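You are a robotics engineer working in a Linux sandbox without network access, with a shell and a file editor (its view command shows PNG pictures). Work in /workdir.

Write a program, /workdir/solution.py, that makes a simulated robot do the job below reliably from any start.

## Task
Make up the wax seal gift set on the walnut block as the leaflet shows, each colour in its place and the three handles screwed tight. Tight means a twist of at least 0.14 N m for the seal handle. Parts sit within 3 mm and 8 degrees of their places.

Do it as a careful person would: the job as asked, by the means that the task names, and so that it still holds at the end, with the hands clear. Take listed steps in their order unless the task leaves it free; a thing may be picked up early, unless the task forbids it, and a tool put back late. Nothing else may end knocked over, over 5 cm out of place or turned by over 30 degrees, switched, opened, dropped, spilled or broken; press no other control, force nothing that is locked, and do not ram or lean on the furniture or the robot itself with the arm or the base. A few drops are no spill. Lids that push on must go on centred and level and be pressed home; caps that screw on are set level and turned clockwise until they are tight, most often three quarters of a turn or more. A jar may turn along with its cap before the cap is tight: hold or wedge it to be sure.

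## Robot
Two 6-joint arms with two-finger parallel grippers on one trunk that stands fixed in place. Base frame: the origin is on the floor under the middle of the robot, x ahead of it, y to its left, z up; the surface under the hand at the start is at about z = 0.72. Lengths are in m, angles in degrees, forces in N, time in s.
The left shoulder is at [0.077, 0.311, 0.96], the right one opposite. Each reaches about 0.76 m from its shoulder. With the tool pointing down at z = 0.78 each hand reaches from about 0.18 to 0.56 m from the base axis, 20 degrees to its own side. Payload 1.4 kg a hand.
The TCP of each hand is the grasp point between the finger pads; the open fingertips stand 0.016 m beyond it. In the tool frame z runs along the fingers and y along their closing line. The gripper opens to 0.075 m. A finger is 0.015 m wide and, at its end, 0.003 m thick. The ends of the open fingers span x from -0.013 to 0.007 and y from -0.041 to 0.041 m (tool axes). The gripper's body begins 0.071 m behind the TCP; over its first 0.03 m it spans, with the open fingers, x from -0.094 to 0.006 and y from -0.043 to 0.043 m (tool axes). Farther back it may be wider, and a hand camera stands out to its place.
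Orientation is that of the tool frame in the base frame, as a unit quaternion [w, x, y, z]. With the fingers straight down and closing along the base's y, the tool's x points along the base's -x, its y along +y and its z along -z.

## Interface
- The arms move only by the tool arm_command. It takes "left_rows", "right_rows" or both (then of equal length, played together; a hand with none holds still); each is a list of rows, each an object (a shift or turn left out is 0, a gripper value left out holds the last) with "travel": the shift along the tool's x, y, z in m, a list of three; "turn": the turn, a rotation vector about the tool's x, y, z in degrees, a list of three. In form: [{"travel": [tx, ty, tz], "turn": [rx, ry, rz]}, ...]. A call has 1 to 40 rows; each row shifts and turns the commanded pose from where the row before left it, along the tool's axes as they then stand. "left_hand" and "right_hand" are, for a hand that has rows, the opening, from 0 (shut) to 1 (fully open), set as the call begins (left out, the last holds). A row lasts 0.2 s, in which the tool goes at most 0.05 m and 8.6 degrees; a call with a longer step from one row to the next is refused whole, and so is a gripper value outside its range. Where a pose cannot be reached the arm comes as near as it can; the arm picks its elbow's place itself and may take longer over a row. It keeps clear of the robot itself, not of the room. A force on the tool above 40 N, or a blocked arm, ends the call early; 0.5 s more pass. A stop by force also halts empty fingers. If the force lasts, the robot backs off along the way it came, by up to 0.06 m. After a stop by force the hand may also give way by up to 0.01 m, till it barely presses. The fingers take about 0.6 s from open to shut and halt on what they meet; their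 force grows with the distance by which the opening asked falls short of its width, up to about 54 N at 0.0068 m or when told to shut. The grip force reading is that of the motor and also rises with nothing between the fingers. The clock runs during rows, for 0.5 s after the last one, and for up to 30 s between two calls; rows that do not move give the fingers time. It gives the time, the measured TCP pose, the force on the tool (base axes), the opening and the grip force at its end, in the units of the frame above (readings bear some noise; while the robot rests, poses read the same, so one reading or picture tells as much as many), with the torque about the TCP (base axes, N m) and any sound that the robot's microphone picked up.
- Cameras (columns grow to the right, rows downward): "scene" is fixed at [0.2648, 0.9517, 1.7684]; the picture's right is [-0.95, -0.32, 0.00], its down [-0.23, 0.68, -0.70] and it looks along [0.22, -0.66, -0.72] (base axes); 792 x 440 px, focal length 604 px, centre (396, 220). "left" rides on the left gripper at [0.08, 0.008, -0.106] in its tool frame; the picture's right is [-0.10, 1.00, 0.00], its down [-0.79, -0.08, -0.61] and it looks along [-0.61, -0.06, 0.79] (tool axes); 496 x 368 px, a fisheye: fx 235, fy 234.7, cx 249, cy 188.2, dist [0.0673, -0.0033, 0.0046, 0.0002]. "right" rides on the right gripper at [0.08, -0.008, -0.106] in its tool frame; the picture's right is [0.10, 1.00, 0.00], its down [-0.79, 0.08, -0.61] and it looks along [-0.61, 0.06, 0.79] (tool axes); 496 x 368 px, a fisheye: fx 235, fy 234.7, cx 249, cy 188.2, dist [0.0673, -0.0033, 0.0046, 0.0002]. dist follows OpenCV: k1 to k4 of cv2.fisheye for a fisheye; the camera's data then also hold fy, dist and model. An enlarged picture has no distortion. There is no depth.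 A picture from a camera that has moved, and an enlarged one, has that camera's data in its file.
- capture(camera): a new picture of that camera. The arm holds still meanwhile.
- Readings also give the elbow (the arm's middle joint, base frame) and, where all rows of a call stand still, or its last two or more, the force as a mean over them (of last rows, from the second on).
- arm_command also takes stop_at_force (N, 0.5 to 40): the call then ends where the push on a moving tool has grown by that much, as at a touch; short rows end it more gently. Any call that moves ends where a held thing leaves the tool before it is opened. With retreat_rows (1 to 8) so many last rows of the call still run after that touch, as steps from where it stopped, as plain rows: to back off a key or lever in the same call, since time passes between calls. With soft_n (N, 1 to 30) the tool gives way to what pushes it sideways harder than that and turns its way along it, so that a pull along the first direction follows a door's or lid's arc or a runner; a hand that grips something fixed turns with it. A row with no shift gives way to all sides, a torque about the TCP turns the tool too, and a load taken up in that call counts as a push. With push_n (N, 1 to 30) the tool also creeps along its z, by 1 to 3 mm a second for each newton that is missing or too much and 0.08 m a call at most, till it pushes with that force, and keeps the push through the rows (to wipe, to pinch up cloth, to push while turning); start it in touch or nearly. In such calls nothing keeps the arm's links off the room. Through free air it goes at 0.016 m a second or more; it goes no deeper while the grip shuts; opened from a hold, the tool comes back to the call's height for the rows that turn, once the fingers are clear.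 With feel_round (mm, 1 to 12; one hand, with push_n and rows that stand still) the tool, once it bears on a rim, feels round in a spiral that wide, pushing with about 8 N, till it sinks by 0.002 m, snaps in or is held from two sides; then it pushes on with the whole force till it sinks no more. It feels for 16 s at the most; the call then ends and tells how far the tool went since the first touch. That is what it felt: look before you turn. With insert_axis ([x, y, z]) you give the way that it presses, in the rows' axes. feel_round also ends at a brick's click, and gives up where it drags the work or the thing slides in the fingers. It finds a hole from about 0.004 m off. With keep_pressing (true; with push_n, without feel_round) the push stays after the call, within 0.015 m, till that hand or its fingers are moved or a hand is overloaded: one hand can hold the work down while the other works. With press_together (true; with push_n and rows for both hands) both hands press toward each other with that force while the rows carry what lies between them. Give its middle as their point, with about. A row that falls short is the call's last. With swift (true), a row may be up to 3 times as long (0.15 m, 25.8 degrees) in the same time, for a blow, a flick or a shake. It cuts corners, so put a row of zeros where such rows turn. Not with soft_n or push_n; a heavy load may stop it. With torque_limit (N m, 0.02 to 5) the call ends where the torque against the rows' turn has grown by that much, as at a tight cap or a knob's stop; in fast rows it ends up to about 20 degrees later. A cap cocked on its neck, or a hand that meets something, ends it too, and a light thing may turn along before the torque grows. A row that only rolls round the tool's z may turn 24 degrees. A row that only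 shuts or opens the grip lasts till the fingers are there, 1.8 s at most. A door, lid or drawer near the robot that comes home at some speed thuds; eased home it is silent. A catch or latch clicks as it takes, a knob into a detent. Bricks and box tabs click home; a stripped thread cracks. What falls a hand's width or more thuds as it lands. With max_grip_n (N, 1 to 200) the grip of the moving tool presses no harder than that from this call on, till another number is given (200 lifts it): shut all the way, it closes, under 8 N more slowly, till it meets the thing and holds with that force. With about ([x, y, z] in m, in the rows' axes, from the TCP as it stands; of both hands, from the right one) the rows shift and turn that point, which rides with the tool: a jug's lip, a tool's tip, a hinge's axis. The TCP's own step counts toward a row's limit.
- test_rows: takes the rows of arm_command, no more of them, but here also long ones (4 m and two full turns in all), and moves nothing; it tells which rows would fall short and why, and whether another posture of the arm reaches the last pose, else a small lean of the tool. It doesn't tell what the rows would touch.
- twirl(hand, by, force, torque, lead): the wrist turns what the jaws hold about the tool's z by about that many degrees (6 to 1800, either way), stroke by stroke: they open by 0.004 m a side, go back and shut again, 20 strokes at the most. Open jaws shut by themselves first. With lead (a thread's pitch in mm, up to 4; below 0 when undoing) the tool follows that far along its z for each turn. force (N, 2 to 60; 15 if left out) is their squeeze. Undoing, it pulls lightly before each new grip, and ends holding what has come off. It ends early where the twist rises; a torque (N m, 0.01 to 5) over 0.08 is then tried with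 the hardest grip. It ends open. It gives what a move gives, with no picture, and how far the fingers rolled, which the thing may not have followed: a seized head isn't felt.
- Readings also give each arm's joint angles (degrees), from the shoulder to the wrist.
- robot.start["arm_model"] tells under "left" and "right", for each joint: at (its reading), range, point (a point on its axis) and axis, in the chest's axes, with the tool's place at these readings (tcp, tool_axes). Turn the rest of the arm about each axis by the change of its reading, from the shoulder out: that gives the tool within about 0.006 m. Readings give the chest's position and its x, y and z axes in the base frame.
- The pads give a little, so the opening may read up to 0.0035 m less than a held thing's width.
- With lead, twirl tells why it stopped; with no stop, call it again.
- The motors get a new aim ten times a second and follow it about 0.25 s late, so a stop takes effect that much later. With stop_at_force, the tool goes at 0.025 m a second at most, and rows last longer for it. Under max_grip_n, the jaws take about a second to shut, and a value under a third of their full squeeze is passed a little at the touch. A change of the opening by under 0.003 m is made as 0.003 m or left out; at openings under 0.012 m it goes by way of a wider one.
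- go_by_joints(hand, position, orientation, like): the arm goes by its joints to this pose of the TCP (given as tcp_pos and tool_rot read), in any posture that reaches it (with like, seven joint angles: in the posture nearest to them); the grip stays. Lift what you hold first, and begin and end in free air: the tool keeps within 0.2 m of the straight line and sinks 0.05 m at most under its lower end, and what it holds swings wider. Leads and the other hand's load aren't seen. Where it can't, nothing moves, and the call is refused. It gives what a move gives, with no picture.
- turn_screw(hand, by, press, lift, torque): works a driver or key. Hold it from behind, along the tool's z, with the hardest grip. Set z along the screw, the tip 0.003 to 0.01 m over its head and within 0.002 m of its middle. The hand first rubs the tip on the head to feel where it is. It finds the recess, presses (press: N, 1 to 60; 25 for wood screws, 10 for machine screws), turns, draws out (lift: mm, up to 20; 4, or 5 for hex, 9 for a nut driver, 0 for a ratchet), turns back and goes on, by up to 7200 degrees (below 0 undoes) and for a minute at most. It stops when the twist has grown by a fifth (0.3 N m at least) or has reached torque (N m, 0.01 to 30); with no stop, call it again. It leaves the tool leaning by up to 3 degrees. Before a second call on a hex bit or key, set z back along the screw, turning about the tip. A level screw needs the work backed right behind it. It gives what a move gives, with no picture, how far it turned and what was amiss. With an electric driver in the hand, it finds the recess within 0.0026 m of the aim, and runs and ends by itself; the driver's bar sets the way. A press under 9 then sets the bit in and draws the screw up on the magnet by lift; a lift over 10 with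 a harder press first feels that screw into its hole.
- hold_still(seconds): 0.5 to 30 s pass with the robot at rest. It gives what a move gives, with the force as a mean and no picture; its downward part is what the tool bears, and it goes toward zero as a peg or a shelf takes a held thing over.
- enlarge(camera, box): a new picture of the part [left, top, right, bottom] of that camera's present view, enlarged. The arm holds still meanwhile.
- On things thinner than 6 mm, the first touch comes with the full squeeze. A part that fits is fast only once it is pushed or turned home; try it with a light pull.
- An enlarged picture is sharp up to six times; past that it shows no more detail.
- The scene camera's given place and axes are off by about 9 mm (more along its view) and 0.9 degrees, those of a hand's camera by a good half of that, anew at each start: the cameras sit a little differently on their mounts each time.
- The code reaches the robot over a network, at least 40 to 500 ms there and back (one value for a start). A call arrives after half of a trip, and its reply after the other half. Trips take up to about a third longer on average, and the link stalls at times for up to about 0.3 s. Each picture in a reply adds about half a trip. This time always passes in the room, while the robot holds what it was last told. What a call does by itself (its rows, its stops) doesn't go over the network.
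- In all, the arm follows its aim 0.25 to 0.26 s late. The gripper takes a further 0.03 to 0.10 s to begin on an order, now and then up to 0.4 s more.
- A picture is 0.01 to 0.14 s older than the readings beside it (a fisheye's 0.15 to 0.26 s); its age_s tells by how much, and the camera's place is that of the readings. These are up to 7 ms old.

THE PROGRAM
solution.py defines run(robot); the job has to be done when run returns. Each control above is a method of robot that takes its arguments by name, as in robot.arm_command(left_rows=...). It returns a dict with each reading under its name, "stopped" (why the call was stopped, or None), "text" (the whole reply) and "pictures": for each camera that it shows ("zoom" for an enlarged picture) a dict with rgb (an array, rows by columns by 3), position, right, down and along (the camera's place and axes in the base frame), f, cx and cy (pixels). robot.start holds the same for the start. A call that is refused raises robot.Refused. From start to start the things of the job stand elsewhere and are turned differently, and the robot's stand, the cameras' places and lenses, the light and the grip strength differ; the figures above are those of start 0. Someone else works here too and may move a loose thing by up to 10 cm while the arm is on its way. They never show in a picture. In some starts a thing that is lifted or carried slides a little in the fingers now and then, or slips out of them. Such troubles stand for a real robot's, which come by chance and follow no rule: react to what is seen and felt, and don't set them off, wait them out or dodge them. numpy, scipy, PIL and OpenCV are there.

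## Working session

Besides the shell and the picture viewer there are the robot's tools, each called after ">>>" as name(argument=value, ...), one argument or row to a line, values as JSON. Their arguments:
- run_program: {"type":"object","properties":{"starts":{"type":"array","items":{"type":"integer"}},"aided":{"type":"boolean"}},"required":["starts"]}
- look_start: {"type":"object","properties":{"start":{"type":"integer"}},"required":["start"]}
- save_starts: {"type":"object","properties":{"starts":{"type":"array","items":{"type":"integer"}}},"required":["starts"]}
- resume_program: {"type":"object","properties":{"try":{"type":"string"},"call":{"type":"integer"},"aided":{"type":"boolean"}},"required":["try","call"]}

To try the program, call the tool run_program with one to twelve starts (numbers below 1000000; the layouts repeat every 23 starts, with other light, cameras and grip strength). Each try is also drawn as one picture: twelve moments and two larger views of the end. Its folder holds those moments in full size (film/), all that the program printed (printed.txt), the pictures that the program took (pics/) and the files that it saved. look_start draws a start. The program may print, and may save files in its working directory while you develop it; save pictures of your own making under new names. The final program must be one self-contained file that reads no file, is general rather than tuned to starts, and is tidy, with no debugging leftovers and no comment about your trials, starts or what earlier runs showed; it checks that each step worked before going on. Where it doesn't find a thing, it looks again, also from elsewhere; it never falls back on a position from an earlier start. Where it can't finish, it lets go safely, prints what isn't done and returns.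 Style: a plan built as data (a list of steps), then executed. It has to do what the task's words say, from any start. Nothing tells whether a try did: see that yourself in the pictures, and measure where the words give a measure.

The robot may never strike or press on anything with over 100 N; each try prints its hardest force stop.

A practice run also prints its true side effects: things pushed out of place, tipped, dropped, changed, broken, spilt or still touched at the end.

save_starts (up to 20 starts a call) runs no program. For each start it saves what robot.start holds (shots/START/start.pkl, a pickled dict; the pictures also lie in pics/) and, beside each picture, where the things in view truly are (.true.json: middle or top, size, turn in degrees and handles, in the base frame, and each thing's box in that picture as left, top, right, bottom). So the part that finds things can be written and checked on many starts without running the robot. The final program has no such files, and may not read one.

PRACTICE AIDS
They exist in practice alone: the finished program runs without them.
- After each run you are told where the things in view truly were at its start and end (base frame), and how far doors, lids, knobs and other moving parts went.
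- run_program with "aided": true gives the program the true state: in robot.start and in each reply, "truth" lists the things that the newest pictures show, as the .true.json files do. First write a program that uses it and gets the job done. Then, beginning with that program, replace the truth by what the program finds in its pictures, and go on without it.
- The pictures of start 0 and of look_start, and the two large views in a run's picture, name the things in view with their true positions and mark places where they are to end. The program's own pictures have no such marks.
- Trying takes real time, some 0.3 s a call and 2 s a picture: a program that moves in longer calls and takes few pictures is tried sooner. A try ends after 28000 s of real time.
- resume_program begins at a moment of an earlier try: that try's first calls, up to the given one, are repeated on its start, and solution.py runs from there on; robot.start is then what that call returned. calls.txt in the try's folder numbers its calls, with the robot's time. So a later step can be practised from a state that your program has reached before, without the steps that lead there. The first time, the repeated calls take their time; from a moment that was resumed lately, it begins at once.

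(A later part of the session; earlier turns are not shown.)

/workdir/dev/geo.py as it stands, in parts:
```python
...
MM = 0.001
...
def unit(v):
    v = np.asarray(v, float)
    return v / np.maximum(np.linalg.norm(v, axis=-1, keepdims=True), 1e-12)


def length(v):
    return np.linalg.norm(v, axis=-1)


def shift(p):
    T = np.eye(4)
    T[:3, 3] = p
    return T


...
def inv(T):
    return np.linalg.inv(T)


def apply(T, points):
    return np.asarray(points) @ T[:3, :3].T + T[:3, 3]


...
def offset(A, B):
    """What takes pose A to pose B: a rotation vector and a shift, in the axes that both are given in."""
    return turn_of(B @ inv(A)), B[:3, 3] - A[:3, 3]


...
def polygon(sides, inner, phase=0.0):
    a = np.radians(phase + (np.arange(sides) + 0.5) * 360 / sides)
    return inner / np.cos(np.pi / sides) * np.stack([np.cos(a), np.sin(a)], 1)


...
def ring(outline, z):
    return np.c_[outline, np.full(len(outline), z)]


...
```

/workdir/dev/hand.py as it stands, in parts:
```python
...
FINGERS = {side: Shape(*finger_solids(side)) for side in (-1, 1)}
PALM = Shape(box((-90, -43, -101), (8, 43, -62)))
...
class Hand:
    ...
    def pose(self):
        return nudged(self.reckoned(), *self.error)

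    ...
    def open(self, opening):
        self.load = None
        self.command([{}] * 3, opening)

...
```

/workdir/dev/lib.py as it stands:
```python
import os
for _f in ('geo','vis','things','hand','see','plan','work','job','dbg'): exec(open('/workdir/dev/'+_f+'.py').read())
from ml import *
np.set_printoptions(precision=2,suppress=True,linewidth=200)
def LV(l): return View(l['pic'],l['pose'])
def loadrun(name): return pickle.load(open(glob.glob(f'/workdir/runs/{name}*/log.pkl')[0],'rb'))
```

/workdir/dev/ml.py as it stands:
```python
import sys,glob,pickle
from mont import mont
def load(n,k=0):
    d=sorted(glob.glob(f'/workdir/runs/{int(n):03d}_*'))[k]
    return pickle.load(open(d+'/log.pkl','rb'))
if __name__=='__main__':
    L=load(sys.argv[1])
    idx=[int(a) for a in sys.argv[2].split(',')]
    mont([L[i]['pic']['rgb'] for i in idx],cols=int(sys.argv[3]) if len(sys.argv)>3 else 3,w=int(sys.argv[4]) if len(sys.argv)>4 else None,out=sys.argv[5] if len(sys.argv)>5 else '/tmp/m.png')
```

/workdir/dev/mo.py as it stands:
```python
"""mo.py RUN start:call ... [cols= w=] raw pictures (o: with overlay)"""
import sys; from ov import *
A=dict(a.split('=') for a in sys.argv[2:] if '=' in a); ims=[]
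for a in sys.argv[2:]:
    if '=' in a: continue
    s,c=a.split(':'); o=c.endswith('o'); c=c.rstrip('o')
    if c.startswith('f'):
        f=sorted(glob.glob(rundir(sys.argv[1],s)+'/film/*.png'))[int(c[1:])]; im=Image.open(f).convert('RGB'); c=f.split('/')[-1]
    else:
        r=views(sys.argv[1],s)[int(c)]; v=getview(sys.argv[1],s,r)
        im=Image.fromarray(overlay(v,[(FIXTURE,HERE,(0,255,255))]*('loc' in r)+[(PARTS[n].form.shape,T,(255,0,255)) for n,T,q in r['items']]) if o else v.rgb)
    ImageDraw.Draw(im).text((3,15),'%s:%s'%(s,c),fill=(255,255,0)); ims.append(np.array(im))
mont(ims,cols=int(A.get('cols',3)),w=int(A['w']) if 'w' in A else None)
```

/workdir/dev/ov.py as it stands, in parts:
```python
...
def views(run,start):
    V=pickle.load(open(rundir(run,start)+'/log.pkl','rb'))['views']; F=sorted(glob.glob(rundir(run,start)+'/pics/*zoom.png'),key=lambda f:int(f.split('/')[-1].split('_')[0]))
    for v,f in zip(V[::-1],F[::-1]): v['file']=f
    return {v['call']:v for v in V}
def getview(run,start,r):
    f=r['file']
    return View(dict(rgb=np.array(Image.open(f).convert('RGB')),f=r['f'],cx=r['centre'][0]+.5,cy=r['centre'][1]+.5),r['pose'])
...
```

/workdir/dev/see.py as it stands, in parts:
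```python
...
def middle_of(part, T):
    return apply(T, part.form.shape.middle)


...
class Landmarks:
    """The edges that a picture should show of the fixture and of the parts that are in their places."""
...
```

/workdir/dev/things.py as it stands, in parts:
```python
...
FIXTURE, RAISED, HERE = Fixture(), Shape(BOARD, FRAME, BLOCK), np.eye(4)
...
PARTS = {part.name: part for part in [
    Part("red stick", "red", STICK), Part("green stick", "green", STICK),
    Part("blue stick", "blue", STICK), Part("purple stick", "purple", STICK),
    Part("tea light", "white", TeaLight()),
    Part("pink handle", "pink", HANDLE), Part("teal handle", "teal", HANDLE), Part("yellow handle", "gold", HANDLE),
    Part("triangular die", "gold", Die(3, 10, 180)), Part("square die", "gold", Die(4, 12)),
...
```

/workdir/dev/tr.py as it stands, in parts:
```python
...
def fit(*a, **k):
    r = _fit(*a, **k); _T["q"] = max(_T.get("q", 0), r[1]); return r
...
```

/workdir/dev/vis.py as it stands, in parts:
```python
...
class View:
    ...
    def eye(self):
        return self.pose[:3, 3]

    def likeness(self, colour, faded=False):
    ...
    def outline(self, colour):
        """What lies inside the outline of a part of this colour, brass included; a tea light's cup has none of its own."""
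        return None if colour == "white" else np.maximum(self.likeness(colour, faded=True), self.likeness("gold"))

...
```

View /tmp/m.png

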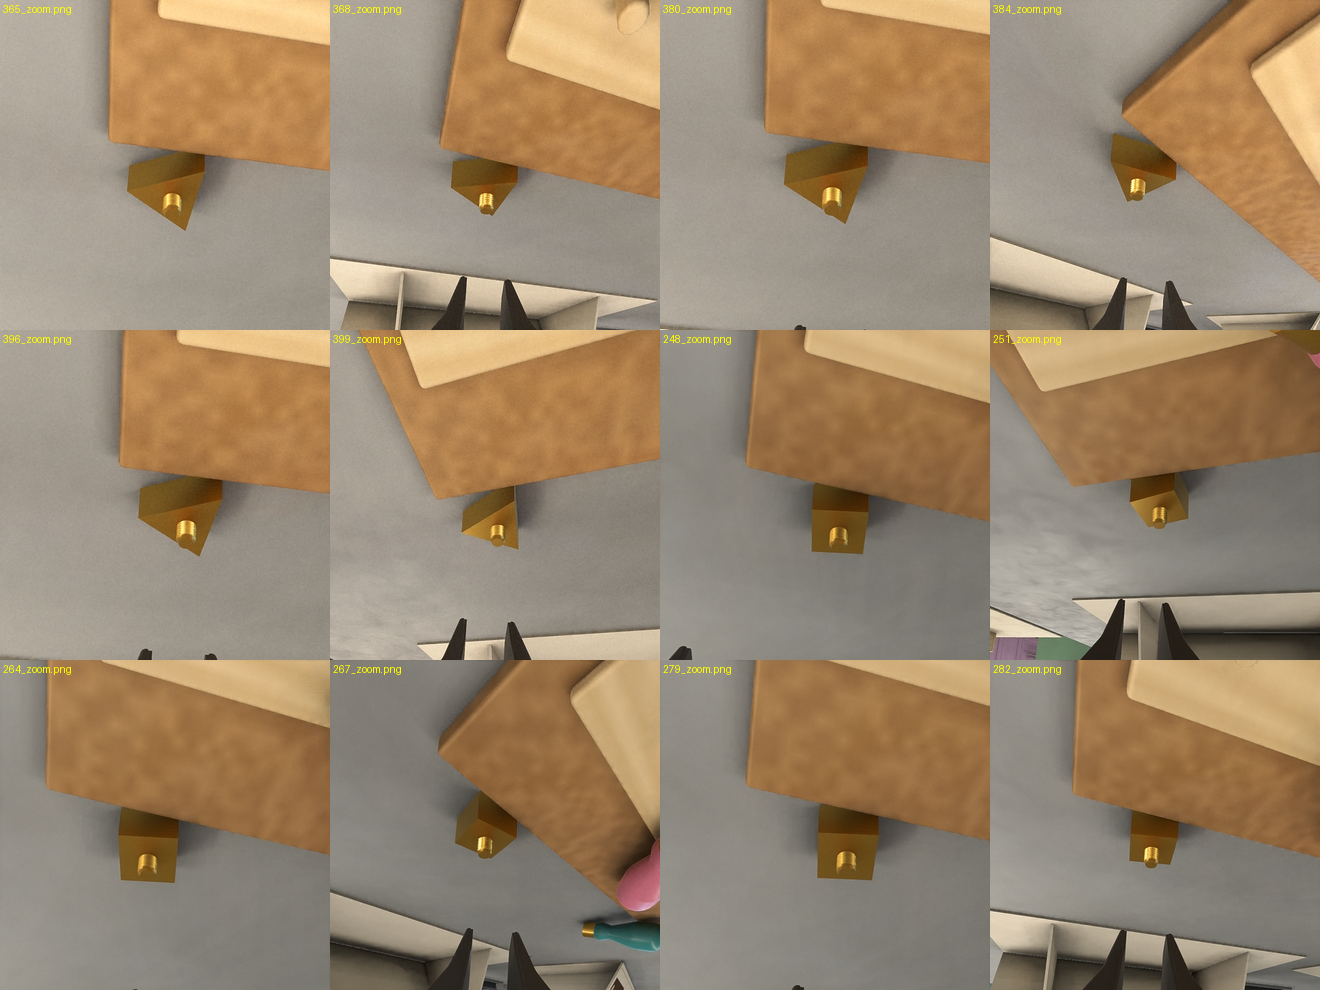

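>>> run_program(
  starts=[18,15,41,38],
  aided=true,
)

```text
start 18: the program ran to its end; ended at 351 s after 237 calls; force stops 0; side effects: none; picture: runs/033_start18/film.png
truly, at the start (base frame, m): square seal die middle [0.381, 0.0, 0.736], turned -7.0 degrees; hexagonal seal die middle [0.65, -0.05, 0.732], turned -88.0 degrees; triangular seal die middle [0.649, -0.263, 0.732], turned 56.0 degrees; sealing wax stick middle [0.377, 0.298, 0.727], turned -9.0 degrees; sealing wax stick middle [0.465, 0.265, 0.736], turned -94.0 degrees; sealing wax stick middle [0.452, 0.453, 0.735], turned 146.0 degrees; sealing wax stick middle [0.504, 0.348, 0.736], turned 150.0 degrees; tea light middle [0.61, 0.314, 0.737], turned -49.0 degrees; seal handle middle [0.516, -0.241, 0.745], turned 177.0 degrees; seal handle middle [0.429, -0.134, 0.741], turned -162.0 degrees; seal handle middle [0.524, -0.199, 0.743], turned 168.0 degrees; folded blue t-shirt middle [0.29, -0.697, 0.751], turned -89.0 degrees; folded blue t-shirt middle [0.294, -0.704, 0.73], turned -91.0 degrees; round stamp middle [0.46, -0.62, 0.736], turned -90.0 degrees
truly, at the end (base frame, m): square seal die middle [0.552, 0.036, 0.753], turned -90.0 degrees; hexagonal seal die middle [0.552, -0.025, 0.753], turned -90.0 degrees; triangular seal die middle [0.649, -0.263, 0.732], turned 56.0 degrees; sealing wax stick middle [0.377, 0.298, 0.727], turned -9.0 degrees; sealing wax stick middle [0.465, 0.265, 0.736], turned -94.0 degrees; sealing wax stick middle [0.452, 0.453, 0.735], turned 146.0 degrees; sealing wax stick middle [0.504, 0.348, 0.736], turned 150.0 degrees; tea light middle [0.61, 0.314, 0.737], turned -49.0 degrees; seal handle middle [0.516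, -0.238, 0.744], turned 135.0 degrees; seal handle middle [0.429, -0.134, 0.741], turned -162.0 degrees; seal handle middle [0.524, -0.199, 0.743], turned 167.0 degrees; forme leaflet middle [0.921, -0.185, 0.853], turned 90.0 degrees; seal set kit board middle [0.515, 0.075, 0.732], turned -90.0 degrees; walnut gift block middle [0.515, 0.075, 0.738], turned -90.0 degrees; round stamp middle [0.46, -0.62, 0.736], turned -90.0 degrees
Setback on the way to the triangular die in the triangular pocket: the fingers have missed the triangular die
Setback on the way to the triangular die in the triangular pocket: the fingers have missed the triangular die
Setback on the way to the triangular die in the triangular pocket: the fingers have missed the triangular die
Setback on the way to the triangular die in the triangular pocket: the fingers have missed the triangular die
Setback on the way to the triangular die in the triangular pocket: the fingers have missed the triangular die
Setback on the way to the triangular die in the triangular pocket: the fingers have missed the triangular die
Setback on the way to the triangular die in the triangular pocket: the fingers have missed the triangular die
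dev limit on setbacks

start 15: the program ran to its end; ended at 385 s after 207 calls; force stops 0; side effects: none; picture: runs/033_start15/film.png
truly, at the start (base frame, m): square seal die middle [0.651, -0.201, 0.732], turned -79.0 degrees; hexagonal seal die middle [0.439, -0.05, 0.741], turned 39.0 degrees; triangular seal die middle [0.389, -0.139, 0.74], turned -37.0 degrees; sealing wax stick middle [0.587, 0.35, 0.736], turned 99.0 degrees; sealing wax stick middle [0.419, 0.311, 0.736], turned -110.0 degrees; sealing wax stick middle [0.454, 0.409, 0.736], turned 162.0 degrees; sealing wax stick middle [0.561, 0.293, 0.736], turned 71.0 degrees; tea light middle [0.55, 0.472, 0.737], turned -107.0 degrees; seal handle middle [0.649, -0.013, 0.738], turned 22.0 degrees; seal handle middle [0.59, -0.126, 0.743], turned 55.0 degrees; seal handle middle [0.273, -0.262, 0.732], turned -169.0 degrees; walnut gift block middle [0.515, 0.125, 0.738], turned -90.0 degrees; seal set kit board middle [0.515, 0.125, 0.732], turned -90.0 degrees
truly, at the end (base frame, m): square seal die middle [0.552, 0.085, 0.753], turned -90.0 degrees; hexagonal seal die middle [0.552, 0.025, 0.753], turned -30.0 degrees; triangular seal die middle [0.482, 0.089, 0.753], turned 30.0 degrees; sealing wax stick middle [0.587, 0.35, 0.736], turned 100.0 degrees; sealing wax stick middle [0.419, 0.311, 0.736], turned -110.0 degrees; sealing wax stick middle [0.454, 0.409, 0.736], turned 162.0 degrees; sealing wax stick middle [0.561, 0.293, 0.736], turned 71.0 degrees; tea light middle [0.55, 0.472, 0.737], turned -107.0 degrees; seal handle middle [0.649, -0.013, 0.738], turned 22.0 degrees; seal handle middle [0.59, -0.126, 0.743], turned 82.0 degrees; seal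 handle middle [0.273, -0.262, 0.732], turned -169.0 degrees; round stamp middle [0.46, -0.57, 0.736], turned -90.0 degrees; folded blue t-shirt middle [0.29, -0.647, 0.751], turned -89.0 degrees; folded blue t-shirt middle [0.294, -0.654, 0.73], turned -91.0 degrees; walnut gift block middle [0.515, 0.125, 0.738], turned -90.0 degrees
Setback on the way to the square die in the square pocket: the fingers have missed the square die
Setback on the way to the square die in the square pocket: the fingers have missed the square die
Setback on the way to the square die in the square pocket: the fingers have missed the square die

start 41: the program ran to its end; ended at 435 s after 239 calls; force stops 0; side effects: none; picture: runs/033_start41/film.png
truly, at the start (base frame, m): square seal die middle [0.381, 0.0, 0.736], turned -7.0 degrees; hexagonal seal die middle [0.65, -0.05, 0.732], turned -88.0 degrees; triangular seal die middle [0.649, -0.263, 0.732], turned 56.0 degrees; sealing wax stick middle [0.377, 0.298, 0.727], turned -9.0 degrees; sealing wax stick middle [0.465, 0.265, 0.736], turned -94.0 degrees; sealing wax stick middle [0.452, 0.453, 0.735], turned 146.0 degrees; sealing wax stick middle [0.504, 0.348, 0.736], turned 150.0 degrees; tea light middle [0.61, 0.314, 0.737], turned -49.0 degrees; seal handle middle [0.516, -0.241, 0.745], turned 177.0 degrees; seal handle middle [0.429, -0.134, 0.741], turned -162.0 degrees; seal handle middle [0.524, -0.199, 0.743], turned 168.0 degrees; folded blue t-shirt middle [0.29, -0.697, 0.751], turned -89.0 degrees; round stamp middle [0.46, -0.62, 0.736], turned -90.0 degrees; folded blue t-shirt middle [0.294, -0.704, 0.73], turned -91.0 degrees
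truly, at the end (base frame, m): square seal die middle [0.552, 0.035, 0.753], turned -90.0 degrees; hexagonal seal die middle [0.552, -0.025, 0.753], turned -90.0 degrees; triangular seal die middle [0.649, -0.265, 0.732], turned 56.0 degrees; sealing wax stick middle [0.377, 0.298, 0.727], turned -9.0 degrees; sealing wax stick middle [0.465, 0.265, 0.736], turned -94.0 degrees; sealing wax stick middle [0.452, 0.453, 0.735], turned 146.0 degrees; sealing wax stick middle [0.504, 0.348, 0.736], turned 150.0 degrees; tea light middle [0.61, 0.314, 0.737], turned -49.0 degrees; seal handle middle [0.515, -0.235, 0.744], turned 117.0 degrees; seal handle middle [0.429, -0.134, 0.741], turned -162.0 degrees; seal handle middle [0.524, -0.199, 0.743], turned 164.0 degrees; forme leaflet middle [0.921, -0.185, 0.853], turned 90.0 degrees; seal set kit board middle [0.515, 0.075, 0.732], turned -90.0 degrees; walnut gift block middle [0.515, 0.075, 0.738], turned -90.0 degrees; round stamp middle [0.46, -0.62, 0.736], turned -90.0 degrees
Setback on the way to the triangular die in the triangular pocket: the fingers have missed the triangular die
Setback on the way to the triangular die in the triangular pocket: the fingers have missed the triangular die
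Setback on the way to the triangular die in the triangular pocket: the fingers have missed the triangular die
Setback on the way to the triangular die in the triangular pocket: the fingers have missed the triangular die
Setback on the way to the triangular die in the triangular pocket: the fingers have missed the triangular die
Setback on the way to the triangular die in the triangular pocket: the fingers have missed the triangular die
Setback on the way to the triangular die in the triangular pocket: the fingers have missed the triangular die
dev limit on setbacks

start 38: the program ran to its end; ended at 366 s after 184 calls; force stops 0; side effects: ss square is still touched; picture: runs/033_start38/film.png
truly, at the start (base frame, m): square seal die middle [0.651, -0.201, 0.732], turned -79.0 degrees; hexagonal seal die middle [0.439, -0.05, 0.741], turned 39.0 degrees; triangular seal die middle [0.389, -0.139, 0.74], turned -37.0 degrees; sealing wax stick middle [0.587, 0.35, 0.736], turned 99.0 degrees; sealing wax stick middle [0.419, 0.311, 0.736], turned -110.0 degrees; sealing wax stick middle [0.454, 0.409, 0.736], turned 162.0 degrees; sealing wax stick middle [0.561, 0.293, 0.736], turned 71.0 degrees; tea light middle [0.55, 0.472, 0.737], turned -107.0 degrees; seal handle middle [0.649, -0.013, 0.738], turned 22.0 degrees; seal handle middle [0.59, -0.126, 0.743], turned 55.0 degrees; seal handle middle [0.273, -0.262, 0.732], turned -169.0 degrees; walnut gift block middle [0.515, 0.125, 0.738], turned -90.0 degrees; seal set kit board middle [0.515, 0.125, 0.732], turned -90.0 degrees
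truly, at the end (base frame, m): square seal die middle [0.712, -0.253, 0.732], turned -77.0 degrees; hexagonal seal die middle [0.439, -0.05, 0.741], turned 39.0 degrees; triangular seal die middle [0.389, -0.139, 0.74], turned -37.0 degrees; sealing wax stick middle [0.587, 0.35, 0.736], turned 99.0 degrees; sealing wax stick middle [0.419, 0.311, 0.736], turned -110.0 degrees; sealing wax stick middle [0.454, 0.409, 0.736], turned 162.0 degrees; sealing wax stick middle [0.561, 0.293, 0.736], turned 71.0 degrees; tea light middle [0.55, 0.472, 0.737], turned -107.0 degrees; seal handle middle [0.649, -0.013, 0.738], turned 22.0 degrees; seal handle middle [0.273, -0.262, 0.732], turned -169.0 degrees; forme leaflet middle [0.921, -0.135, 0.853], turned 90.0 degrees; round stamp middle [0.46, -0.57, 0.736], turned -90.0 degrees; seal set kit board middle [0.515, 0.125, 0.732], turned -90.0 degrees; walnut gift block middle [0.515, 0.125, 0.738], turned -90.0 degrees
Setback on the way to the square die in the square pocket: the fingers have missed the square die
Setback on the way to the square die in the square pocket: the fingers have missed the square die
Setback on the way to the square die in the square pocket: the fingers have missed the square die
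Setback on the way to the square die in the square pocket: the fingers have missed the square die
Setback on the way to the square die in the square pocket: the fingers have missed the square die
Setback on the way to the square die in the square pocket: the fingers have missed the square die
Setback on the way to the square die in the square pocket: the fingers have missed the square die
dev limit on setbacks
```

```bash
cd /workdir/runs && awk '/STEP 10/{p=1} p' 033_start18/trace.txt | grep -v "anchor\|RECOVER" | cut -c1-200 | head -40; echo ------; awk '/STEP 8/{p=1} p' 033_start38/trace.txt | grep -v "anchor\|RECOVER" | cut -c1-200 | head -60
```

```text
119  196 STEP 10 the triangular die in the triangular pocket cpu 40
122  200    see triangula 0.58 [ 126 -345   -9] t1 TRUE[ 8  7 -7] t0
122  200  take right  cost 0.1 w8 open17 lean40 roll0 skew0 room61
125  204    see triangula 0.58 [ 126 -348  -10] t1 TRUE[ 8 10 -6] t0
125  204  take right  cost -1.4 w8 open17 lean40 roll1 skew0 room61
131  213   shut w0.0 g9.2 F [0.6, 0.6, 0.9]
131  213 SETBACK the fingers have missed the triangular die
134  216 STEP 10 the triangular die in the triangular pocket cpu 42
137  219    see triangula 0.60 [ 126 -345  -10] t1 TRUE[ 8  7 -6] t0
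137  219  take right  cost 0.2 w8 open17 lean40 roll0 skew0 room43
140  224    see triangula 0.59 [ 128 -352  -11] t1 TRUE[ 6 14 -5] t0
140  224  take right  cost -1.3 w8 open17 lean39 roll1 skew0 room42
145  231   shut w0.0 g33.6 F [2.2, 0.0, -0.4]
145  231 SETBACK the fingers have missed the triangular die
148  235 STEP 10 the triangular die in the triangular pocket cpu 44
151  238    see triangula 0.61 [ 126 -345  -10] t1 TRUE[ 8  7 -6] t0
151  238  take right  cost 0.5 w8 open17 lean30 roll1 skew0 room28
154  243    see triangula 0.51 [ 126 -341  -11] t2 TRUE[ 8  3 -5] t0
154  243  take right  cost -1.0 w8 open17 lean31 roll2 skew0 room26
160  251   shut w0.0 g33.6 F [0.1, -0.5, 1.3]
160  251 SETBACK the fingers have missed the triangular die
163  254 STEP 10 the triangular die in the triangular pocket cpu 46
166  257    see triangula 0.63 [ 126 -346   -9] t1 TRUE[ 8  8 -7] t0
166  257  take right  cost 1.4 w8 open17 lean40 roll0 skew0 room23
169  263    see triangula 0.40 [ 127 -337  -10] t1
169  263  take right  cost -0.1 w8 open17 lean41 roll0 skew0 room21
175  271   shut w0.0 g32.3 F [3.6, 1.5, -0.9]
175  271 SETBACK the fingers have missed the triangular die
178  275 STEP 10 the triangular die in the triangular pocket cpu 48
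181  279    see triangula 0.62 [ 127 -346  -10] t1 TRUE[ 7  8 -6] t0
181  279  take right  cost 3.2 w8 open17 lean40 roll0 skew0 room42
185  285    see triangula 0.60 [ 127 -352  -11] t1 TRUE[ 7 14 -5] t0
185  285  take right  cost 1.7 w8 open17 lean40 roll0 skew0 room41
190  292   shut w0.0 g27.8 F [-2.2, 0.1, 0.9]
190  292 SETBACK the fingers have missed the triangular die
193  295 STEP 10 the triangular die in the triangular pocket cpu 50
196  299    see triangula 0.62 [ 126 -345  -10] t1 TRUE[ 8  7 -6] t0
196  299  take right  cost 3.5 w8 open17 lean30 roll1 skew0 room27
199  303    see triangula 0.50 [ 127 -342  -11] t2 TRUE[ 7  4 -5] t0
199  303  take right  cost 2.1 w8 open17 lean31 roll2 skew0 room26
------
 59  140 STEP 8 the square die in the square pocket cpu 32
 62  146    see square di 0.41 [ 114 -336  -12] t86 TRUE[22 10 -4] t0
 62  146  take right  cost 1.5 w8 open17 lean36 roll1 skew0 room61
 65  155    see square di 0.63 [ 157 -385  -16] t1 TRUE[13  5  0] t0
 65  155  take right  cost 0.2 w8 open17 lean40 roll1 skew0 room44
 68  162    see square di 0.67 [ 155 -389  -17] t1 TRUE[15  9  1] t0
 68  162  take right  cost -2.8 w8 open17 lean40 roll1 skew0 room44
 74  173   shut w0.0 g40.1 F [3.1, 0.0, -1.4]
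 74  173 SETBACK the fingers have missed the square die
 77  177 STEP 8 the square die in the square pocket cpu 41
 80  181    see square di 0.63 [ 165 -392  -17] t3 TRUE[12 10  1] t0
 80  181  take right  cost 0.3 w8 open17 lean40 roll3 skew0 room45
 84  188    see square di 0.73 [ 165 -393  -18] t1 TRUE[12 11  2] t0
 84  188  take right  cost -1.2 w8 open17 lean40 roll1 skew0 room46
 90  200   shut w0.0 g0.1 F [-0.4, 0.6, 1.2]
 90  200 SETBACK the fingers have missed the square die
 93  204 STEP 8 the square die in the square pocket cpu 46
 96  207    see square di 0.72 [ 167 -390  -17] t1 TRUE[11  8  1] t0
 96  207  take right  cost 1.0 w8 open17 lean39 roll1 skew0 room20
 99  215    see square di 0.64 [ 170 -395  -18] t1 TRUE[ 8 13  2] t0
 99  215  take right  cost -0.1 w8 open17 lean39 roll1 skew0 room18
106  228   shut w0.0 g29.8 F [-2.7, -0.9, -0.4]
106  228 SETBACK the fingers have missed the square die
110  234 STEP 8 the square die in the square pocket cpu 51
114  240    see square di 0.68 [ 172 -386  -17] t2 TRUE[10  7  1] t0
114  240  take right  cost 3.5 w8 open17 lean40 roll2 skew0 room39
117  246    see square di 0.75 [ 170 -389  -18] t1 TRUE[12 10  2] t0
117  246  take right  cost 2.0 w8 open17 lean40 roll1 skew0 room39
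122  257   shut w0.0 g29.7 F [1.9, 0.1, -0.7]
122  257 SETBACK the fingers have missed the square die
125  261 STEP 8 the square die in the square pocket cpu 55
128  265    see square di 0.59 [ 174 -387  -17] t1 TRUE[11  8  1] t0
128  265  take right  cost 4.3 w8 open17 lean40 roll1 skew0 room35
131  271    see square di 0.65 [ 172 -386  -17] t1 TRUE[13  7  1] t0
131  271  take right  cost 2.8 w8 open17 lean40 roll1 skew0 room35
137  282   shut w0.0 g24.4 F [2.1, 0.4, 3.0]
137  282 SETBACK the fingers have missed the square die
140  287 STEP 8 the square die in the square pocket cpu 60
143  290    see square di 0.56 [ 178 -390  -17] t1 TRUE[ 9 11  1] t0
143  290  take right  cost 4.7 w8 open17 lean49 roll0 skew0 room24
146  299    see teal hand 0.18 [ 125 -195   -9] t72; square di 0.68 [ 176 -394  -18] t1 TRUE[11 15  2] t0; square di 0.17 [  98 -392  -17] t90
146  299  take right  cost 3.1 w8 open17 lean49 roll1 skew0 room27
152  311   shut w0.0 g30.3 F [-3.2, 0.6, 0.4]
152  311 SETBACK the fingers have missed the square die
155  316 STEP 8 the square die in the square pocket cpu 66
158  320    see square di 0.62 [ 175 -386  -17] t2 TRUE[13  7  1] t0
158  320  take right  cost 6.6 w8 open17 lean40 roll2 skew0 room36
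162  329    see square di 0.73 [ 175 -390  -18] t1 TRUE[13 11  2] t0
162  329  take right  cost 5.1 w8 open17 lean40 roll1 skew0 room35
168  341   shut w0.0 g29.9 F [-5.1, 0.0, 1.5]
168  341 SETBACK the fingers have missed the square die
171  345 STEP 8 the square die in the square pocket cpu 72
175  350    see square di 0.74 [ 181 -385  -17] t2 TRUE[13  8  1] t0
175  350  take right  cost 4.6 w8 open17 lean41 roll2 skew0 room27
178  355    see square di 0.64 [ 181 -383  -18] t1 TRUE[13  6  2] t0
178  355  take right  cost 3.1 w8 open17 lean40 roll1 skew0 room24
184  366   shut w0.0 g0.0 F [0.5, 0.5, 0.5]
184  366 SETBACK the fingers have missed the square die
184  366 END cpu 75 rss 275
```

```bash
cd /workdir/dev && export OMP_NUM_THREADS=1 && cat ov.py; grep "anchor\|calibrate" ../runs/033_start38/trace.txt | cut -c1-170; grep "anchor right\|calibrate" ../runs/033_start18/trace.txt | cut -c1-170;  python3 mo.py 33 38:62o 38:68o 38:84o 18:122o 18:125o 18:140o cols=3 w=440
```

```text
"""ov.py RUN START calls [cols width]: overlays"""
from lib import *
from PIL import Image, ImageDraw
def rundir(run,start): return glob.glob(f'/workdir/runs/{int(run):03d}_start{start}')[0]
def views(run,start):
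    V=pickle.load(open(rundir(run,start)+'/log.pkl','rb'))['views']; F=sorted(glob.glob(rundir(run,start)+'/pics/*zoom.png'),key=lambda f:int(f.split('/')[-1].split('_')[0]))
    for v,f in zip(V[::-1],F[::-1]): v['file']=f
    return {v['call']:v for v in V}
def getview(run,start,r):
    f=r['file']
    return View(dict(rgb=np.array(Image.open(f).convert('RGB')),f=r['f'],cx=r['centre'][0]+.5,cy=r['centre'][1]+.5),r['pose'])
if __name__=='__main__':
    run,start=sys.argv[1:3]; V=views(run,start); ims=[]; calls=[]
    for a in sys.argv[3].split(','):
        lo,hi=map(int,(a+'-'+a).split('-')[:2]); calls+=[c for c in V if lo<=c<=hi]
    for c in calls:
        r=V[c]; v=getview(run,start,r)
        im=Image.fromarray(overlay(v,[(FIXTURE,HERE,(0,255,255))]*('loc' in r)+[(PARTS[n].form.shape,T,(255,0,255)) for n,T,q in r['items']]))
        ImageDraw.Draw(im).text((3,15),'call %d'%c,fill=(255,255,0)); ims.append(np.array(im))
    mont(ims,cols=int(sys.argv[4]) if len(sys.argv)>4 else 3,w=int(sys.argv[5]) if len(sys.argv)>5 else None)
  5   10 calibrate left True [ 5.6 -2.4  0.3] r[-0.1 -0.1 -0.3]
  8   16    anchor left 1 innov [2.1 1.2 0. ] [ 5.2 -9.1  2.3] bias [-0.3  0.9  0.4  0.8  1.2  0.2] base [511.6 124.5 744.3]
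 11   23    anchor left 2 innov [0.  0.2 0.2] [ 0.5 -1.2  1.6] bias [-0.3  0.1  0.8  1.3  1.2  0.1] base [508.  126.5 746.5]
 14   31    anchor left 3 innov [-0.2 -0.1  0.2] [ 0.3 -0.2  0.5] bias [-0.1 -0.1  0.8  1.4  1.1  0.2] base [507.9 128.  747.7]
 17   38    anchor left 4 innov [-0.1 -0.   0.2] [ 1.5  2.9 -0.4] bias [ 0.6 -0.1  0.4  1.8  0.9  0.9] base [509.8 132.5 749.5]
 20   46 calibrate right True [-1.1 -0.4  4.6] r[ 0.2  0.1 -0.1]
 23   52    anchor right 1 innov [-5.1  4.1 -0.2] [15.5 20.8 32.4] bias [ 0.4  2.1  0.9  3.1 -2.1 -0.3] base [518.7 117.3 736.4]
 27   60    anchor right 2 innov [ 0.2 -1.2 -0.3] [12.8 -8.8  2.9] bias [-4.3  1.6  1.5  3.3 -0.5 -4.6] base [530.4  91.3 736. ]
 30   67    anchor right 3 innov [-0.1 -0.1  0.3] [ 4.9 -0.9 -2.8] bias [-5.1  1.9 -0.2  4.8 -0.2 -5.4] base [533.2  86.9 742.1]
 35   82    anchor left 5 innov [-0.3 -0.4 -0. ] [-0.9 -1.1  0.3] bias [ 0.8 -0.4  0.6  1.8  0.8  1. ] base [509.5 133.7 750.6]
 44  101    anchor left 6 innov [-0.2 -0.1  0.5] [ 2.6 -0.2  1.4] bias [ 0.6 -0.  -0.3  2.3  0.8  0.8] base [510.2 132.3 751.9]
 47  107    anchor left 7 innov [ 0.7 -0.   0.1] [-0.3  1.   0.3] bias [ 0.5 -0.1 -0.2  2.4  0.9  0.7] base [509.6 131.7 751.7]
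 59  140    anchor right 4 innov [ 0.2 -0.4  0. ] [1.9 3.1 0.4] bias [-4.5  1.6  0.2  4.6 -0.4 -4.9] base [529.7  89.7 742.5]
  5    4 calibrate left True [-0.7  0.2  6.1] r[-0.   0.1  0.1]
 20   35 calibrate right True [-2.3 -3.8  6.6] r[-0.1  0.1  0.3]
 23   40    anchor right 1 innov [-1.  -0.5  0. ] [-2.3  4.6  2.4] bias [ 0.3  0.  -0.   0.1 -1.1 -0.2] base [522.9  70.  749.7]
 26   46    anchor right 2 innov [-1.2  0.8 -0.2] [ 7.8 -3.9 -4.5] bias [-3.3  1.1 -0.2 -0.6  0.2 -3.5] base [537.5  53.8 745.1]
 29   53    anchor right 3 innov [ 0.2  0.4 -0. ] [-0.2  3.7  1.1] bias [-2.6  0.4 -0.1  0.1  0.  -2.8] base [531.7  55.4 748.9]
 32   58    anchor right 4 innov [ 0.1 -0.2 -0.1] [ 1.7 -1.4 -0.5] bias [-2.9  0.5 -0.2  0.1  0.1 -3.1] base [533.   54.1 749. ]
 61  118    anchor right 5 innov [-0.  -0.4  0.1] [0.7 2.8 1.5] bias [-2.5  0.2  0.2 -0.1 -0.  -2.8] base [530.8  55.2 748.8]
 79  151    anchor right 6 innov [0.1 0.  0.2] [-0.2 -0.1 -0.2] bias [-2.5  0.2  0.3 -0.2  0.  -2.8] base [530.8  55.4 748.5]
```

View /tmp/m.png

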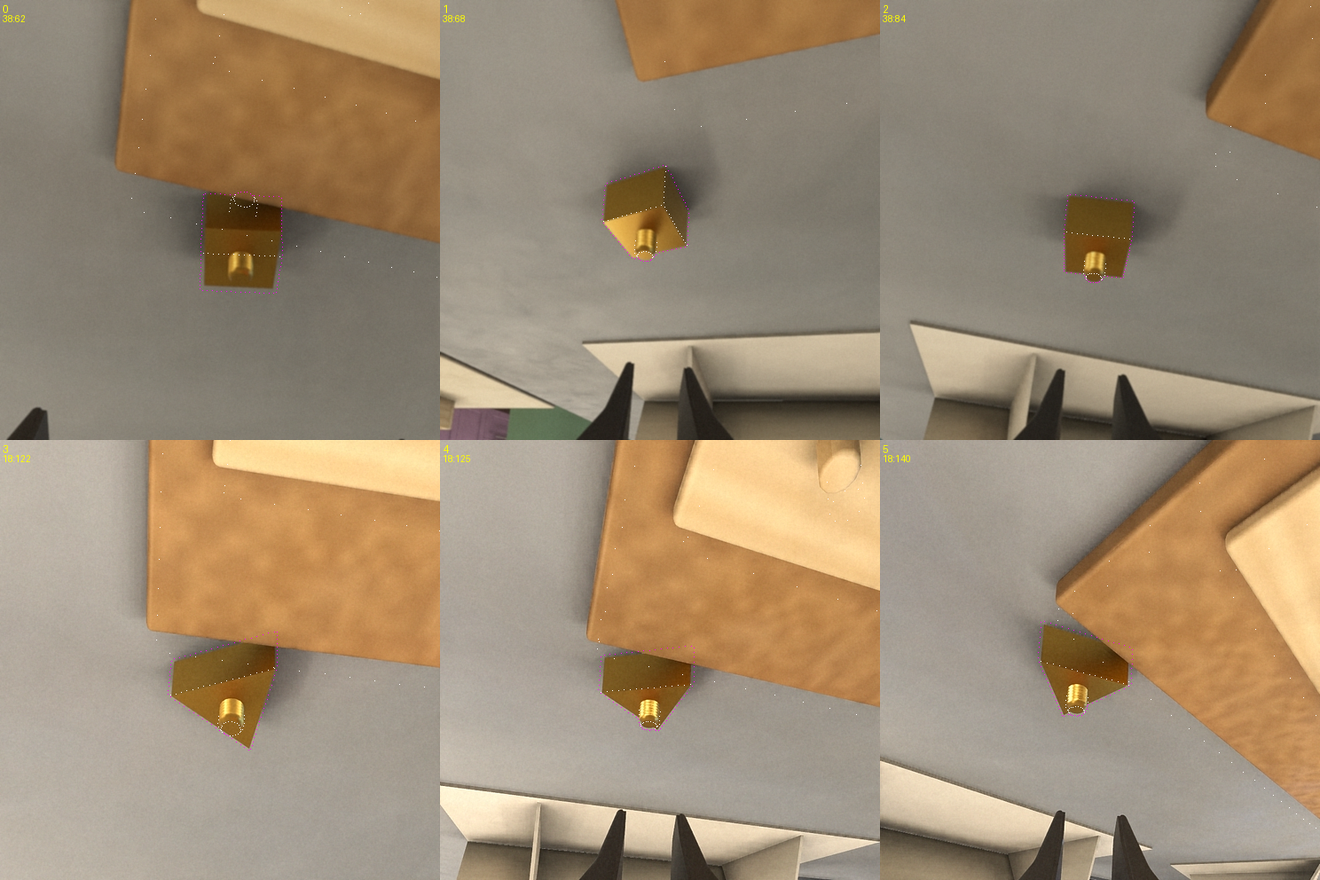

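```bash
cd /workdir/dev && export OMP_NUM_THREADS=1 && cat > c73.py <<'E'
"""board localisation on logged views: errors of part positions before/after"""
from ov import *
def truth_of(V,r,part,T):
    B=[t for v in V.values() for t in v['truth'] or [] if 'walnut' in t['name']]
    o=np.array(B[0]['centre'])+[0,0,.01]; c=middle_of(part,T)
    t=min([t for t in r['truth'] or [] if part.name.split()[-1] in t['name']],key=lambda t:length(t['centre']-o-c),default=None)
    return None if t is None or length(t['centre']-o-c)>.03 else t['centre']-o
def blockers_of(r):
    tool=r['pose']@inv(r['mount'])
    return tool,[(FINGERS[s],tool@shift(s*Y*r['width']/2)) for s in (-1,1)]+[(PALM,tool)]+[(PARTS[n].form.shape,T) for n,T,q in r['items'] if q>.25]
if __name__=='__main__':
  for run,start,calls in ((33,38,(62,65,68,80,84,96)),(33,18,(122,125,140,154,169))):
    V=views(run,start)
    for c in calls:
        r=V[c]; v=getview(run,start,r); tool,bl=blockers_of(r); n,T,q=max(r['items'],key=lambda i:i[2]); part=PARTS[n]; tr=truth_of(V,r,part,T)
        span=MM*v.f/length(r['point']-v.eye); marks=Landmarks(v,[],bl[:3],5*MM/span)
        P,score=max((fit(v,marks,shift(v.pose[:3,:2]@[x,y]*MM),1,6,[],None,max(3,span*mm),HERE,tool[:3,3]) for x,y,mm in [(0,0,2),(0,0,5),*ring(polygon(6,5),2.5),*ring(polygon(10,11),2.5)]),key=lambda f:f[1])
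        rot,tv=offset(tool,inv(P)@tool)
        s=unit(middle_of(part,T)-v.eye)
        F,qf=fit(v,part.form.shape,T,3,2*np.eye(3)+np.outer(s,s)*20,bl[:3],v.outline(part.colour),6)
        print(start,c,'n',len(marks.found[0]),'q%.2f'%score,rot.round(1),(tv*1e3).round(1),'| sight',s.round(2),'size-depth %.1f q%.2f'%((middle_of(part,F)-middle_of(part,T))@s*1e3,qf),'err after',None if tr is None else ((tr-apply(inv(P),middle_of(part,F)))*1e3).round(1))
E
python3 c73.py
```

```text
38 62 n 68 q0.91 [ 0.8 -0.8  0.1] [7.1 4.8 4.6] | sight [ 0.63  0.15 -0.77] size-depth 18.8 q0.51 err after [1.9 0.7 5.1]
38 65 n 87 q0.78 [ 0.6 -0.  -0.2] [8.7 3.9 4.6] | sight [ 0.87 -0.07 -0.48] size-depth 5.4 q0.66 err after [-0.8  0.5 -1. ]
38 68 n 14 q0.14 [ 0.2 -0.  -0.2] [-0.   6.6 -2. ] | sight [ 0.76 -0.26 -0.6 ] size-depth 5.6 q0.72 err after [10.3  3.4  6.6]
38 80 n 29 q0.81 [ 0.2 -0.3 -0.2] [7.3 8.6 6.8] | sight [ 0.74  0.05 -0.67] size-depth 7.0 q0.68 err after [-1.   0.9 -1.4]
38 84 n 25 q0.37 [ 0.3 -0.1 -0.2] [7.3 6.3 8. ] | sight [ 0.78  0.18 -0.6 ] size-depth 6.6 q0.78 err after [-0.3  2.7 -2.3]
38 96 n 22 q0.82 [ 0.3 -0.2 -0.3] [7.5 6.  6.3] | sight [ 0.72  0.08 -0.68] size-depth 6.5 q0.78 err after [-1.2  1.1 -0.9]
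18 122 n 53 q0.93 [ 0.6 -0.5 -0.1] [3.8 2.2 2.9] | sight [ 0.67  0.07 -0.74] size-depth 11.2 q0.71 err after [-4.   3.2 -1.8]
18 125 n 86 q0.74 [ 0.2  0.2 -0.3] [3.2 4.2 2.9] | sight [ 0.8   0.19 -0.57] size-depth 11.6 q0.69 err after [-3.8  3.3 -1.8]
18 140 n 105 q0.79 [ 0.3  0.3 -0.4] [3.5 3.5 4.5] | sight [ 0.61  0.53 -0.6 ] size-depth 11.5 q0.74 err after [-3.8  4.6 -2. ]
18 154 n 52 q0.96 [ 0.5 -0.2 -0.1] [4.3 1.1 3.2] | sight [ 0.71 -0.16 -0.69] size-depth 11.6 q0.66 err after [-5.2  3.6 -0.5]
18 169 n 54 q0.95 [ 0.4 -0.  -0. ] [4.5 0.8 2.4] | sight [ 0.6  -0.53 -0.6 ] size-depth 9.8 q0.60 err after [-3.7  2.8 -2.1]
```

```bash
cd /workdir/dev && export OMP_NUM_THREADS=1 && cat > c74.py <<'E'
"""stats: board localisation and size depth over logged close search views"""
from c73 import *
import multiprocessing as mp
def job(a):
    run,start=a; V=views(run,start); out=[]
    for c,r in V.items():
        if r['load'] or 'point' not in r or not r['truth']: continue
        v=None
        for n,T,q in r['items']:
            part=PARTS[n]; m=middle_of(part,T)
            if q<.35 or n in r['placed'] or length(m-r['pose'][:3,3])>.28 or length(m-r['point'])>.03: continue
            tr=truth_of(V,r,part,T)
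            if tr is None: continue
            v=getview(run,start,r); tool,bl=blockers_of(r); span=MM*v.f/length(r['point']-v.eye)
            marks=Landmarks(v,[(PARTS[k].form.shape,P) for k,P in r['placed'].items()],bl,5*MM/span)
            P,score=max((fit(v,marks,shift(v.pose[:3,:2]@[x,y]*MM),.7,5,[],v.likeness('pale'),max(3,span*mm),HERE,tool[:3,3]) for x,y,mm in [(0,0,2),(0,0,5),*ring(polygon(6,5),2.5),*ring(polygon(10,11),2.5)]),key=lambda f:f[1])
            s=unit(m-v.eye)
            F,qf=fit(v,part.form.shape,T,3,2*np.eye(3)+np.outer(s,s)*20,bl[:3]+[(RAISED,HERE)],v.outline(part.colour),5)
            along=marks.found[1]
            out.append(dict(run=run,start=start,call=c,name=n,q=q,qf=qf,T=T,F=F,P=P,score=score,n=len(marks.found[0]),nx=(abs(along[:,0])>.9).sum(),ny=(abs(along[:,1])>.9).sum(),shown=r['shown'],tr=tr,eye=v.eye,tool=tool,hand=r['hand']))
    return out
if __name__=='__main__':
    jobs=[(int(d.split('/')[-1][:3]),int(d.split('start')[1])) for k in ('030','031','033') for d in glob.glob('/workdir/runs/%s_*'%k)]
    with mp.Pool(2) as p: R=sum(p.map(job,jobs,1),[])
    pickle.dump(R,open('c74.pkl','wb')); print(len(R))
E
time python3 c74.py
```

```text
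697
real	0m56.187s
user	1m45.797s
sys	0m1.574s
```

```bash
cd /workdir/dev && export OMP_NUM_THREADS=1 && cat > c75.py <<'E'
from lib import *
R=pickle.load(open('c74.pkl','rb'))
def mid(part,T):
    c=part.form.shape.corners
    return apply(T,(c.min(0)+c.max(0))/2)
def kind(n): return n.split()[-1] if 'tri' not in n else 'tri'
def st(x): x=np.array(x); return '%5.1f ±%4.1f (p95 %4.1f max %4.1f)'%(np.median(x),1.48*np.median(abs(x-np.median(x))),np.percentile(abs(x),95),abs(x).max()) if len(x) else '-'
for grp,sel in (('block shown',lambda r:r['shown']>0),('board 2 dirs',lambda r:not r['shown'] and r['score']>.5 and min(r['nx'],r['ny'])>=8),('board 1 dir',lambda r:not r['shown'] and r['score']>.5 and min(r['nx'],r['ny'])<8 and r['n']>=12),('poor',lambda r:not r['shown'] and (r['score']<=.5 or r['n']<12))):
  print('==',grp)
  for k in ('stick','light','die','handle'):
    Q=[r for r in R if sel(r) and kind(r['name'])==k]; e0=[];e1=[];e2=[];p0=[];p1=[];dz=[]
    for r in Q:
        part=PARTS[r['name']]; m=mid(part,r['T']); s=unit(m-r['eye']); B=inv(r['P']) if r['score']>.5 else HERE
        a=r['tr']-m; b=r['tr']-apply(B,mid(part,r['F'])); c=r['tr']-apply(B,m)
        e0.append(a@s*1e3); e1.append(b@s*1e3); e2.append(c@s*1e3); p0.append(length(a-s*(a@s))*1e3); p1.append(length(b-s*(b@s))*1e3); dz.append(offset(r['tool'],B@r['tool'])[1][2]*1e3)
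    if Q: print('%-6s n%3d'%(k,len(Q)),'old depth vs located',st(e2),'| size depth',st(e1),'| lateral old',st(p0),'new',st(p1),'| dz',st(dz))
E
python3 c75.py
```

```text
== block shown
stick  n 28 old depth vs located   0.1 ± 1.0 (p95  3.4 max  4.2) | size depth   0.1 ± 3.1 (p95  6.4 max  8.9) | lateral old   1.2 ± 0.6 (p95  5.8 max  7.4) new   1.2 ± 0.6 (p95  5.9 max  7.4) | dz   0.0 ± 0.0 (p95  0.1 max  0.2)
light  n  8 old depth vs located   1.3 ± 0.5 (p95  1.8 max  1.9) | size depth   4.9 ± 2.0 (p95  6.4 max  6.9) | lateral old   1.0 ± 0.4 (p95  1.8 max  2.2) new   0.9 ± 0.4 (p95  1.8 max  2.1) | dz   0.0 ± 0.0 (p95  0.1 max  0.2)
die    n 17 old depth vs located   1.0 ± 0.7 (p95  1.7 max  1.7) | size depth   2.0 ± 1.1 (p95  3.6 max  3.8) | lateral old   0.9 ± 0.5 (p95  1.9 max  3.7) new   0.9 ± 0.5 (p95  1.5 max  1.6) | dz   0.0 ± 0.0 (p95  0.8 max  1.7)
handle n  9 old depth vs located   0.4 ± 0.4 (p95  3.0 max  4.3) | size depth  -1.2 ± 2.0 (p95  6.0 max  8.1) | lateral old   1.1 ± 0.3 (p95  1.6 max  1.8) new   1.1 ± 0.3 (p95  1.6 max  1.8) | dz   0.0 ± 0.0 (p95  0.1 max  0.1)
== board 2 dirs
stick  n 82 old depth vs located   2.0 ± 2.7 (p95 12.2 max 13.5) | size depth   1.1 ± 3.1 (p95 11.5 max 12.9) | lateral old   3.5 ± 1.6 (p95  6.4 max  8.3) new   1.1 ± 0.7 (p95  4.3 max  6.4) | dz   1.6 ± 2.7 (p95 10.1 max 13.3)
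light  n 16 old depth vs located   1.8 ± 2.8 (p95  5.2 max  7.7) | size depth   2.2 ± 2.3 (p95  5.5 max  5.5) | lateral old   2.9 ± 1.9 (p95  5.9 max  6.1) new   1.0 ± 0.3 (p95  1.3 max  1.4) | dz   1.5 ± 1.3 (p95  3.7 max  5.2)
die    n 49 old depth vs located   2.8 ± 2.3 (p95 14.1 max 16.8) | size depth   2.0 ± 1.5 (p95 11.3 max 13.9) | lateral old   5.3 ± 2.7 (p95 12.0 max 16.3) new   1.3 ± 0.2 (p95  3.9 max  6.2) | dz   2.6 ± 1.9 (p95  9.1 max 10.3)
handle n 56 old depth vs located   2.6 ± 2.3 (p95  5.8 max 11.9) | size depth   0.4 ± 1.9 (p95  4.1 max 11.4) | lateral old   5.9 ± 2.4 (p95  9.6 max 11.1) new   0.9 ± 0.6 (p95  2.1 max  4.1) | dz   2.7 ± 1.8 (p95  5.6 max 10.5)
== board 1 dir
stick  n 64 old depth vs located   1.3 ± 5.7 (p95 11.6 max 13.6) | size depth   1.3 ± 4.7 (p95 11.5 max 15.7) | lateral old   3.6 ± 1.8 (p95  6.4 max  7.9) new   1.9 ± 1.2 (p95  6.1 max  8.4) | dz  -0.1 ± 3.1 (p95 10.9 max 14.3)
light  n 13 old depth vs located   0.3 ± 0.8 (p95  5.1 max  5.3) | size depth   1.6 ± 1.2 (p95  7.9 max  8.4) | lateral old   3.7 ± 1.5 (p95  5.9 max  6.9) new   1.1 ± 1.0 (p95  6.5 max  8.2) | dz  -0.2 ± 0.5 (p95  3.7 max  4.7)
die    n 11 old depth vs located   5.5 ± 3.0 (p95  6.9 max  7.5) | size depth   0.9 ± 3.1 (p95  7.3 max  8.3) | lateral old   7.8 ± 5.6 (p95 11.4 max 11.6) new   1.5 ± 1.2 (p95  4.9 max  5.3) | dz   4.2 ± 1.8 (p95  6.2 max  6.3)
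handle n 68 old depth vs located   2.1 ± 3.3 (p95 11.2 max 19.4) | size depth   0.9 ± 2.8 (p95 11.0 max 19.6) | lateral old   4.3 ± 2.1 (p95  8.2 max 11.0) new   2.4 ± 1.5 (p95  5.3 max 10.6) | dz   2.2 ± 3.5 (p95 11.2 max 13.8)
== poor
stick  n 55 old depth vs located   0.8 ± 1.2 (p95  4.6 max  5.6) | size depth   0.3 ± 1.6 (p95  3.5 max  5.4) | lateral old   2.8 ± 2.0 (p95  6.5 max 10.5) new   2.7 ± 2.0 (p95  6.5 max 10.6) | dz   0.0 ± 0.0 (p95  0.0 max  0.0)
light  n 12 old depth vs located   0.9 ± 0.6 (p95  5.7 max  6.3) | size depth   0.8 ± 2.0 (p95  3.8 max  3.8) | lateral old   3.5 ± 2.2 (p95  7.4 max  8.0) new   3.5 ± 2.2 (p95  7.4 max  8.0) | dz   0.0 ± 0.0 (p95  0.0 max  0.0)
die    n 45 old depth vs located   2.2 ± 2.4 (p95 10.7 max 14.9) | size depth   2.3 ± 1.6 (p95  4.7 max  6.2) | lateral old   4.6 ± 2.9 (p95 12.6 max 15.1) new   4.6 ± 2.9 (p95 12.6 max 15.1) | dz   0.0 ± 0.0 (p95  0.0 max  0.0)
handle n 82 old depth vs located   0.4 ± 0.8 (p95  2.9 max  5.8) | size depth  -1.2 ± 2.1 (p95  4.3 max  7.9) | lateral old   4.5 ± 2.4 (p95 10.4 max 12.8) new   4.5 ± 2.4 (p95 10.4 max 12.8) | dz   0.0 ± 0.0 (p95  0.0 max  0.0)
```

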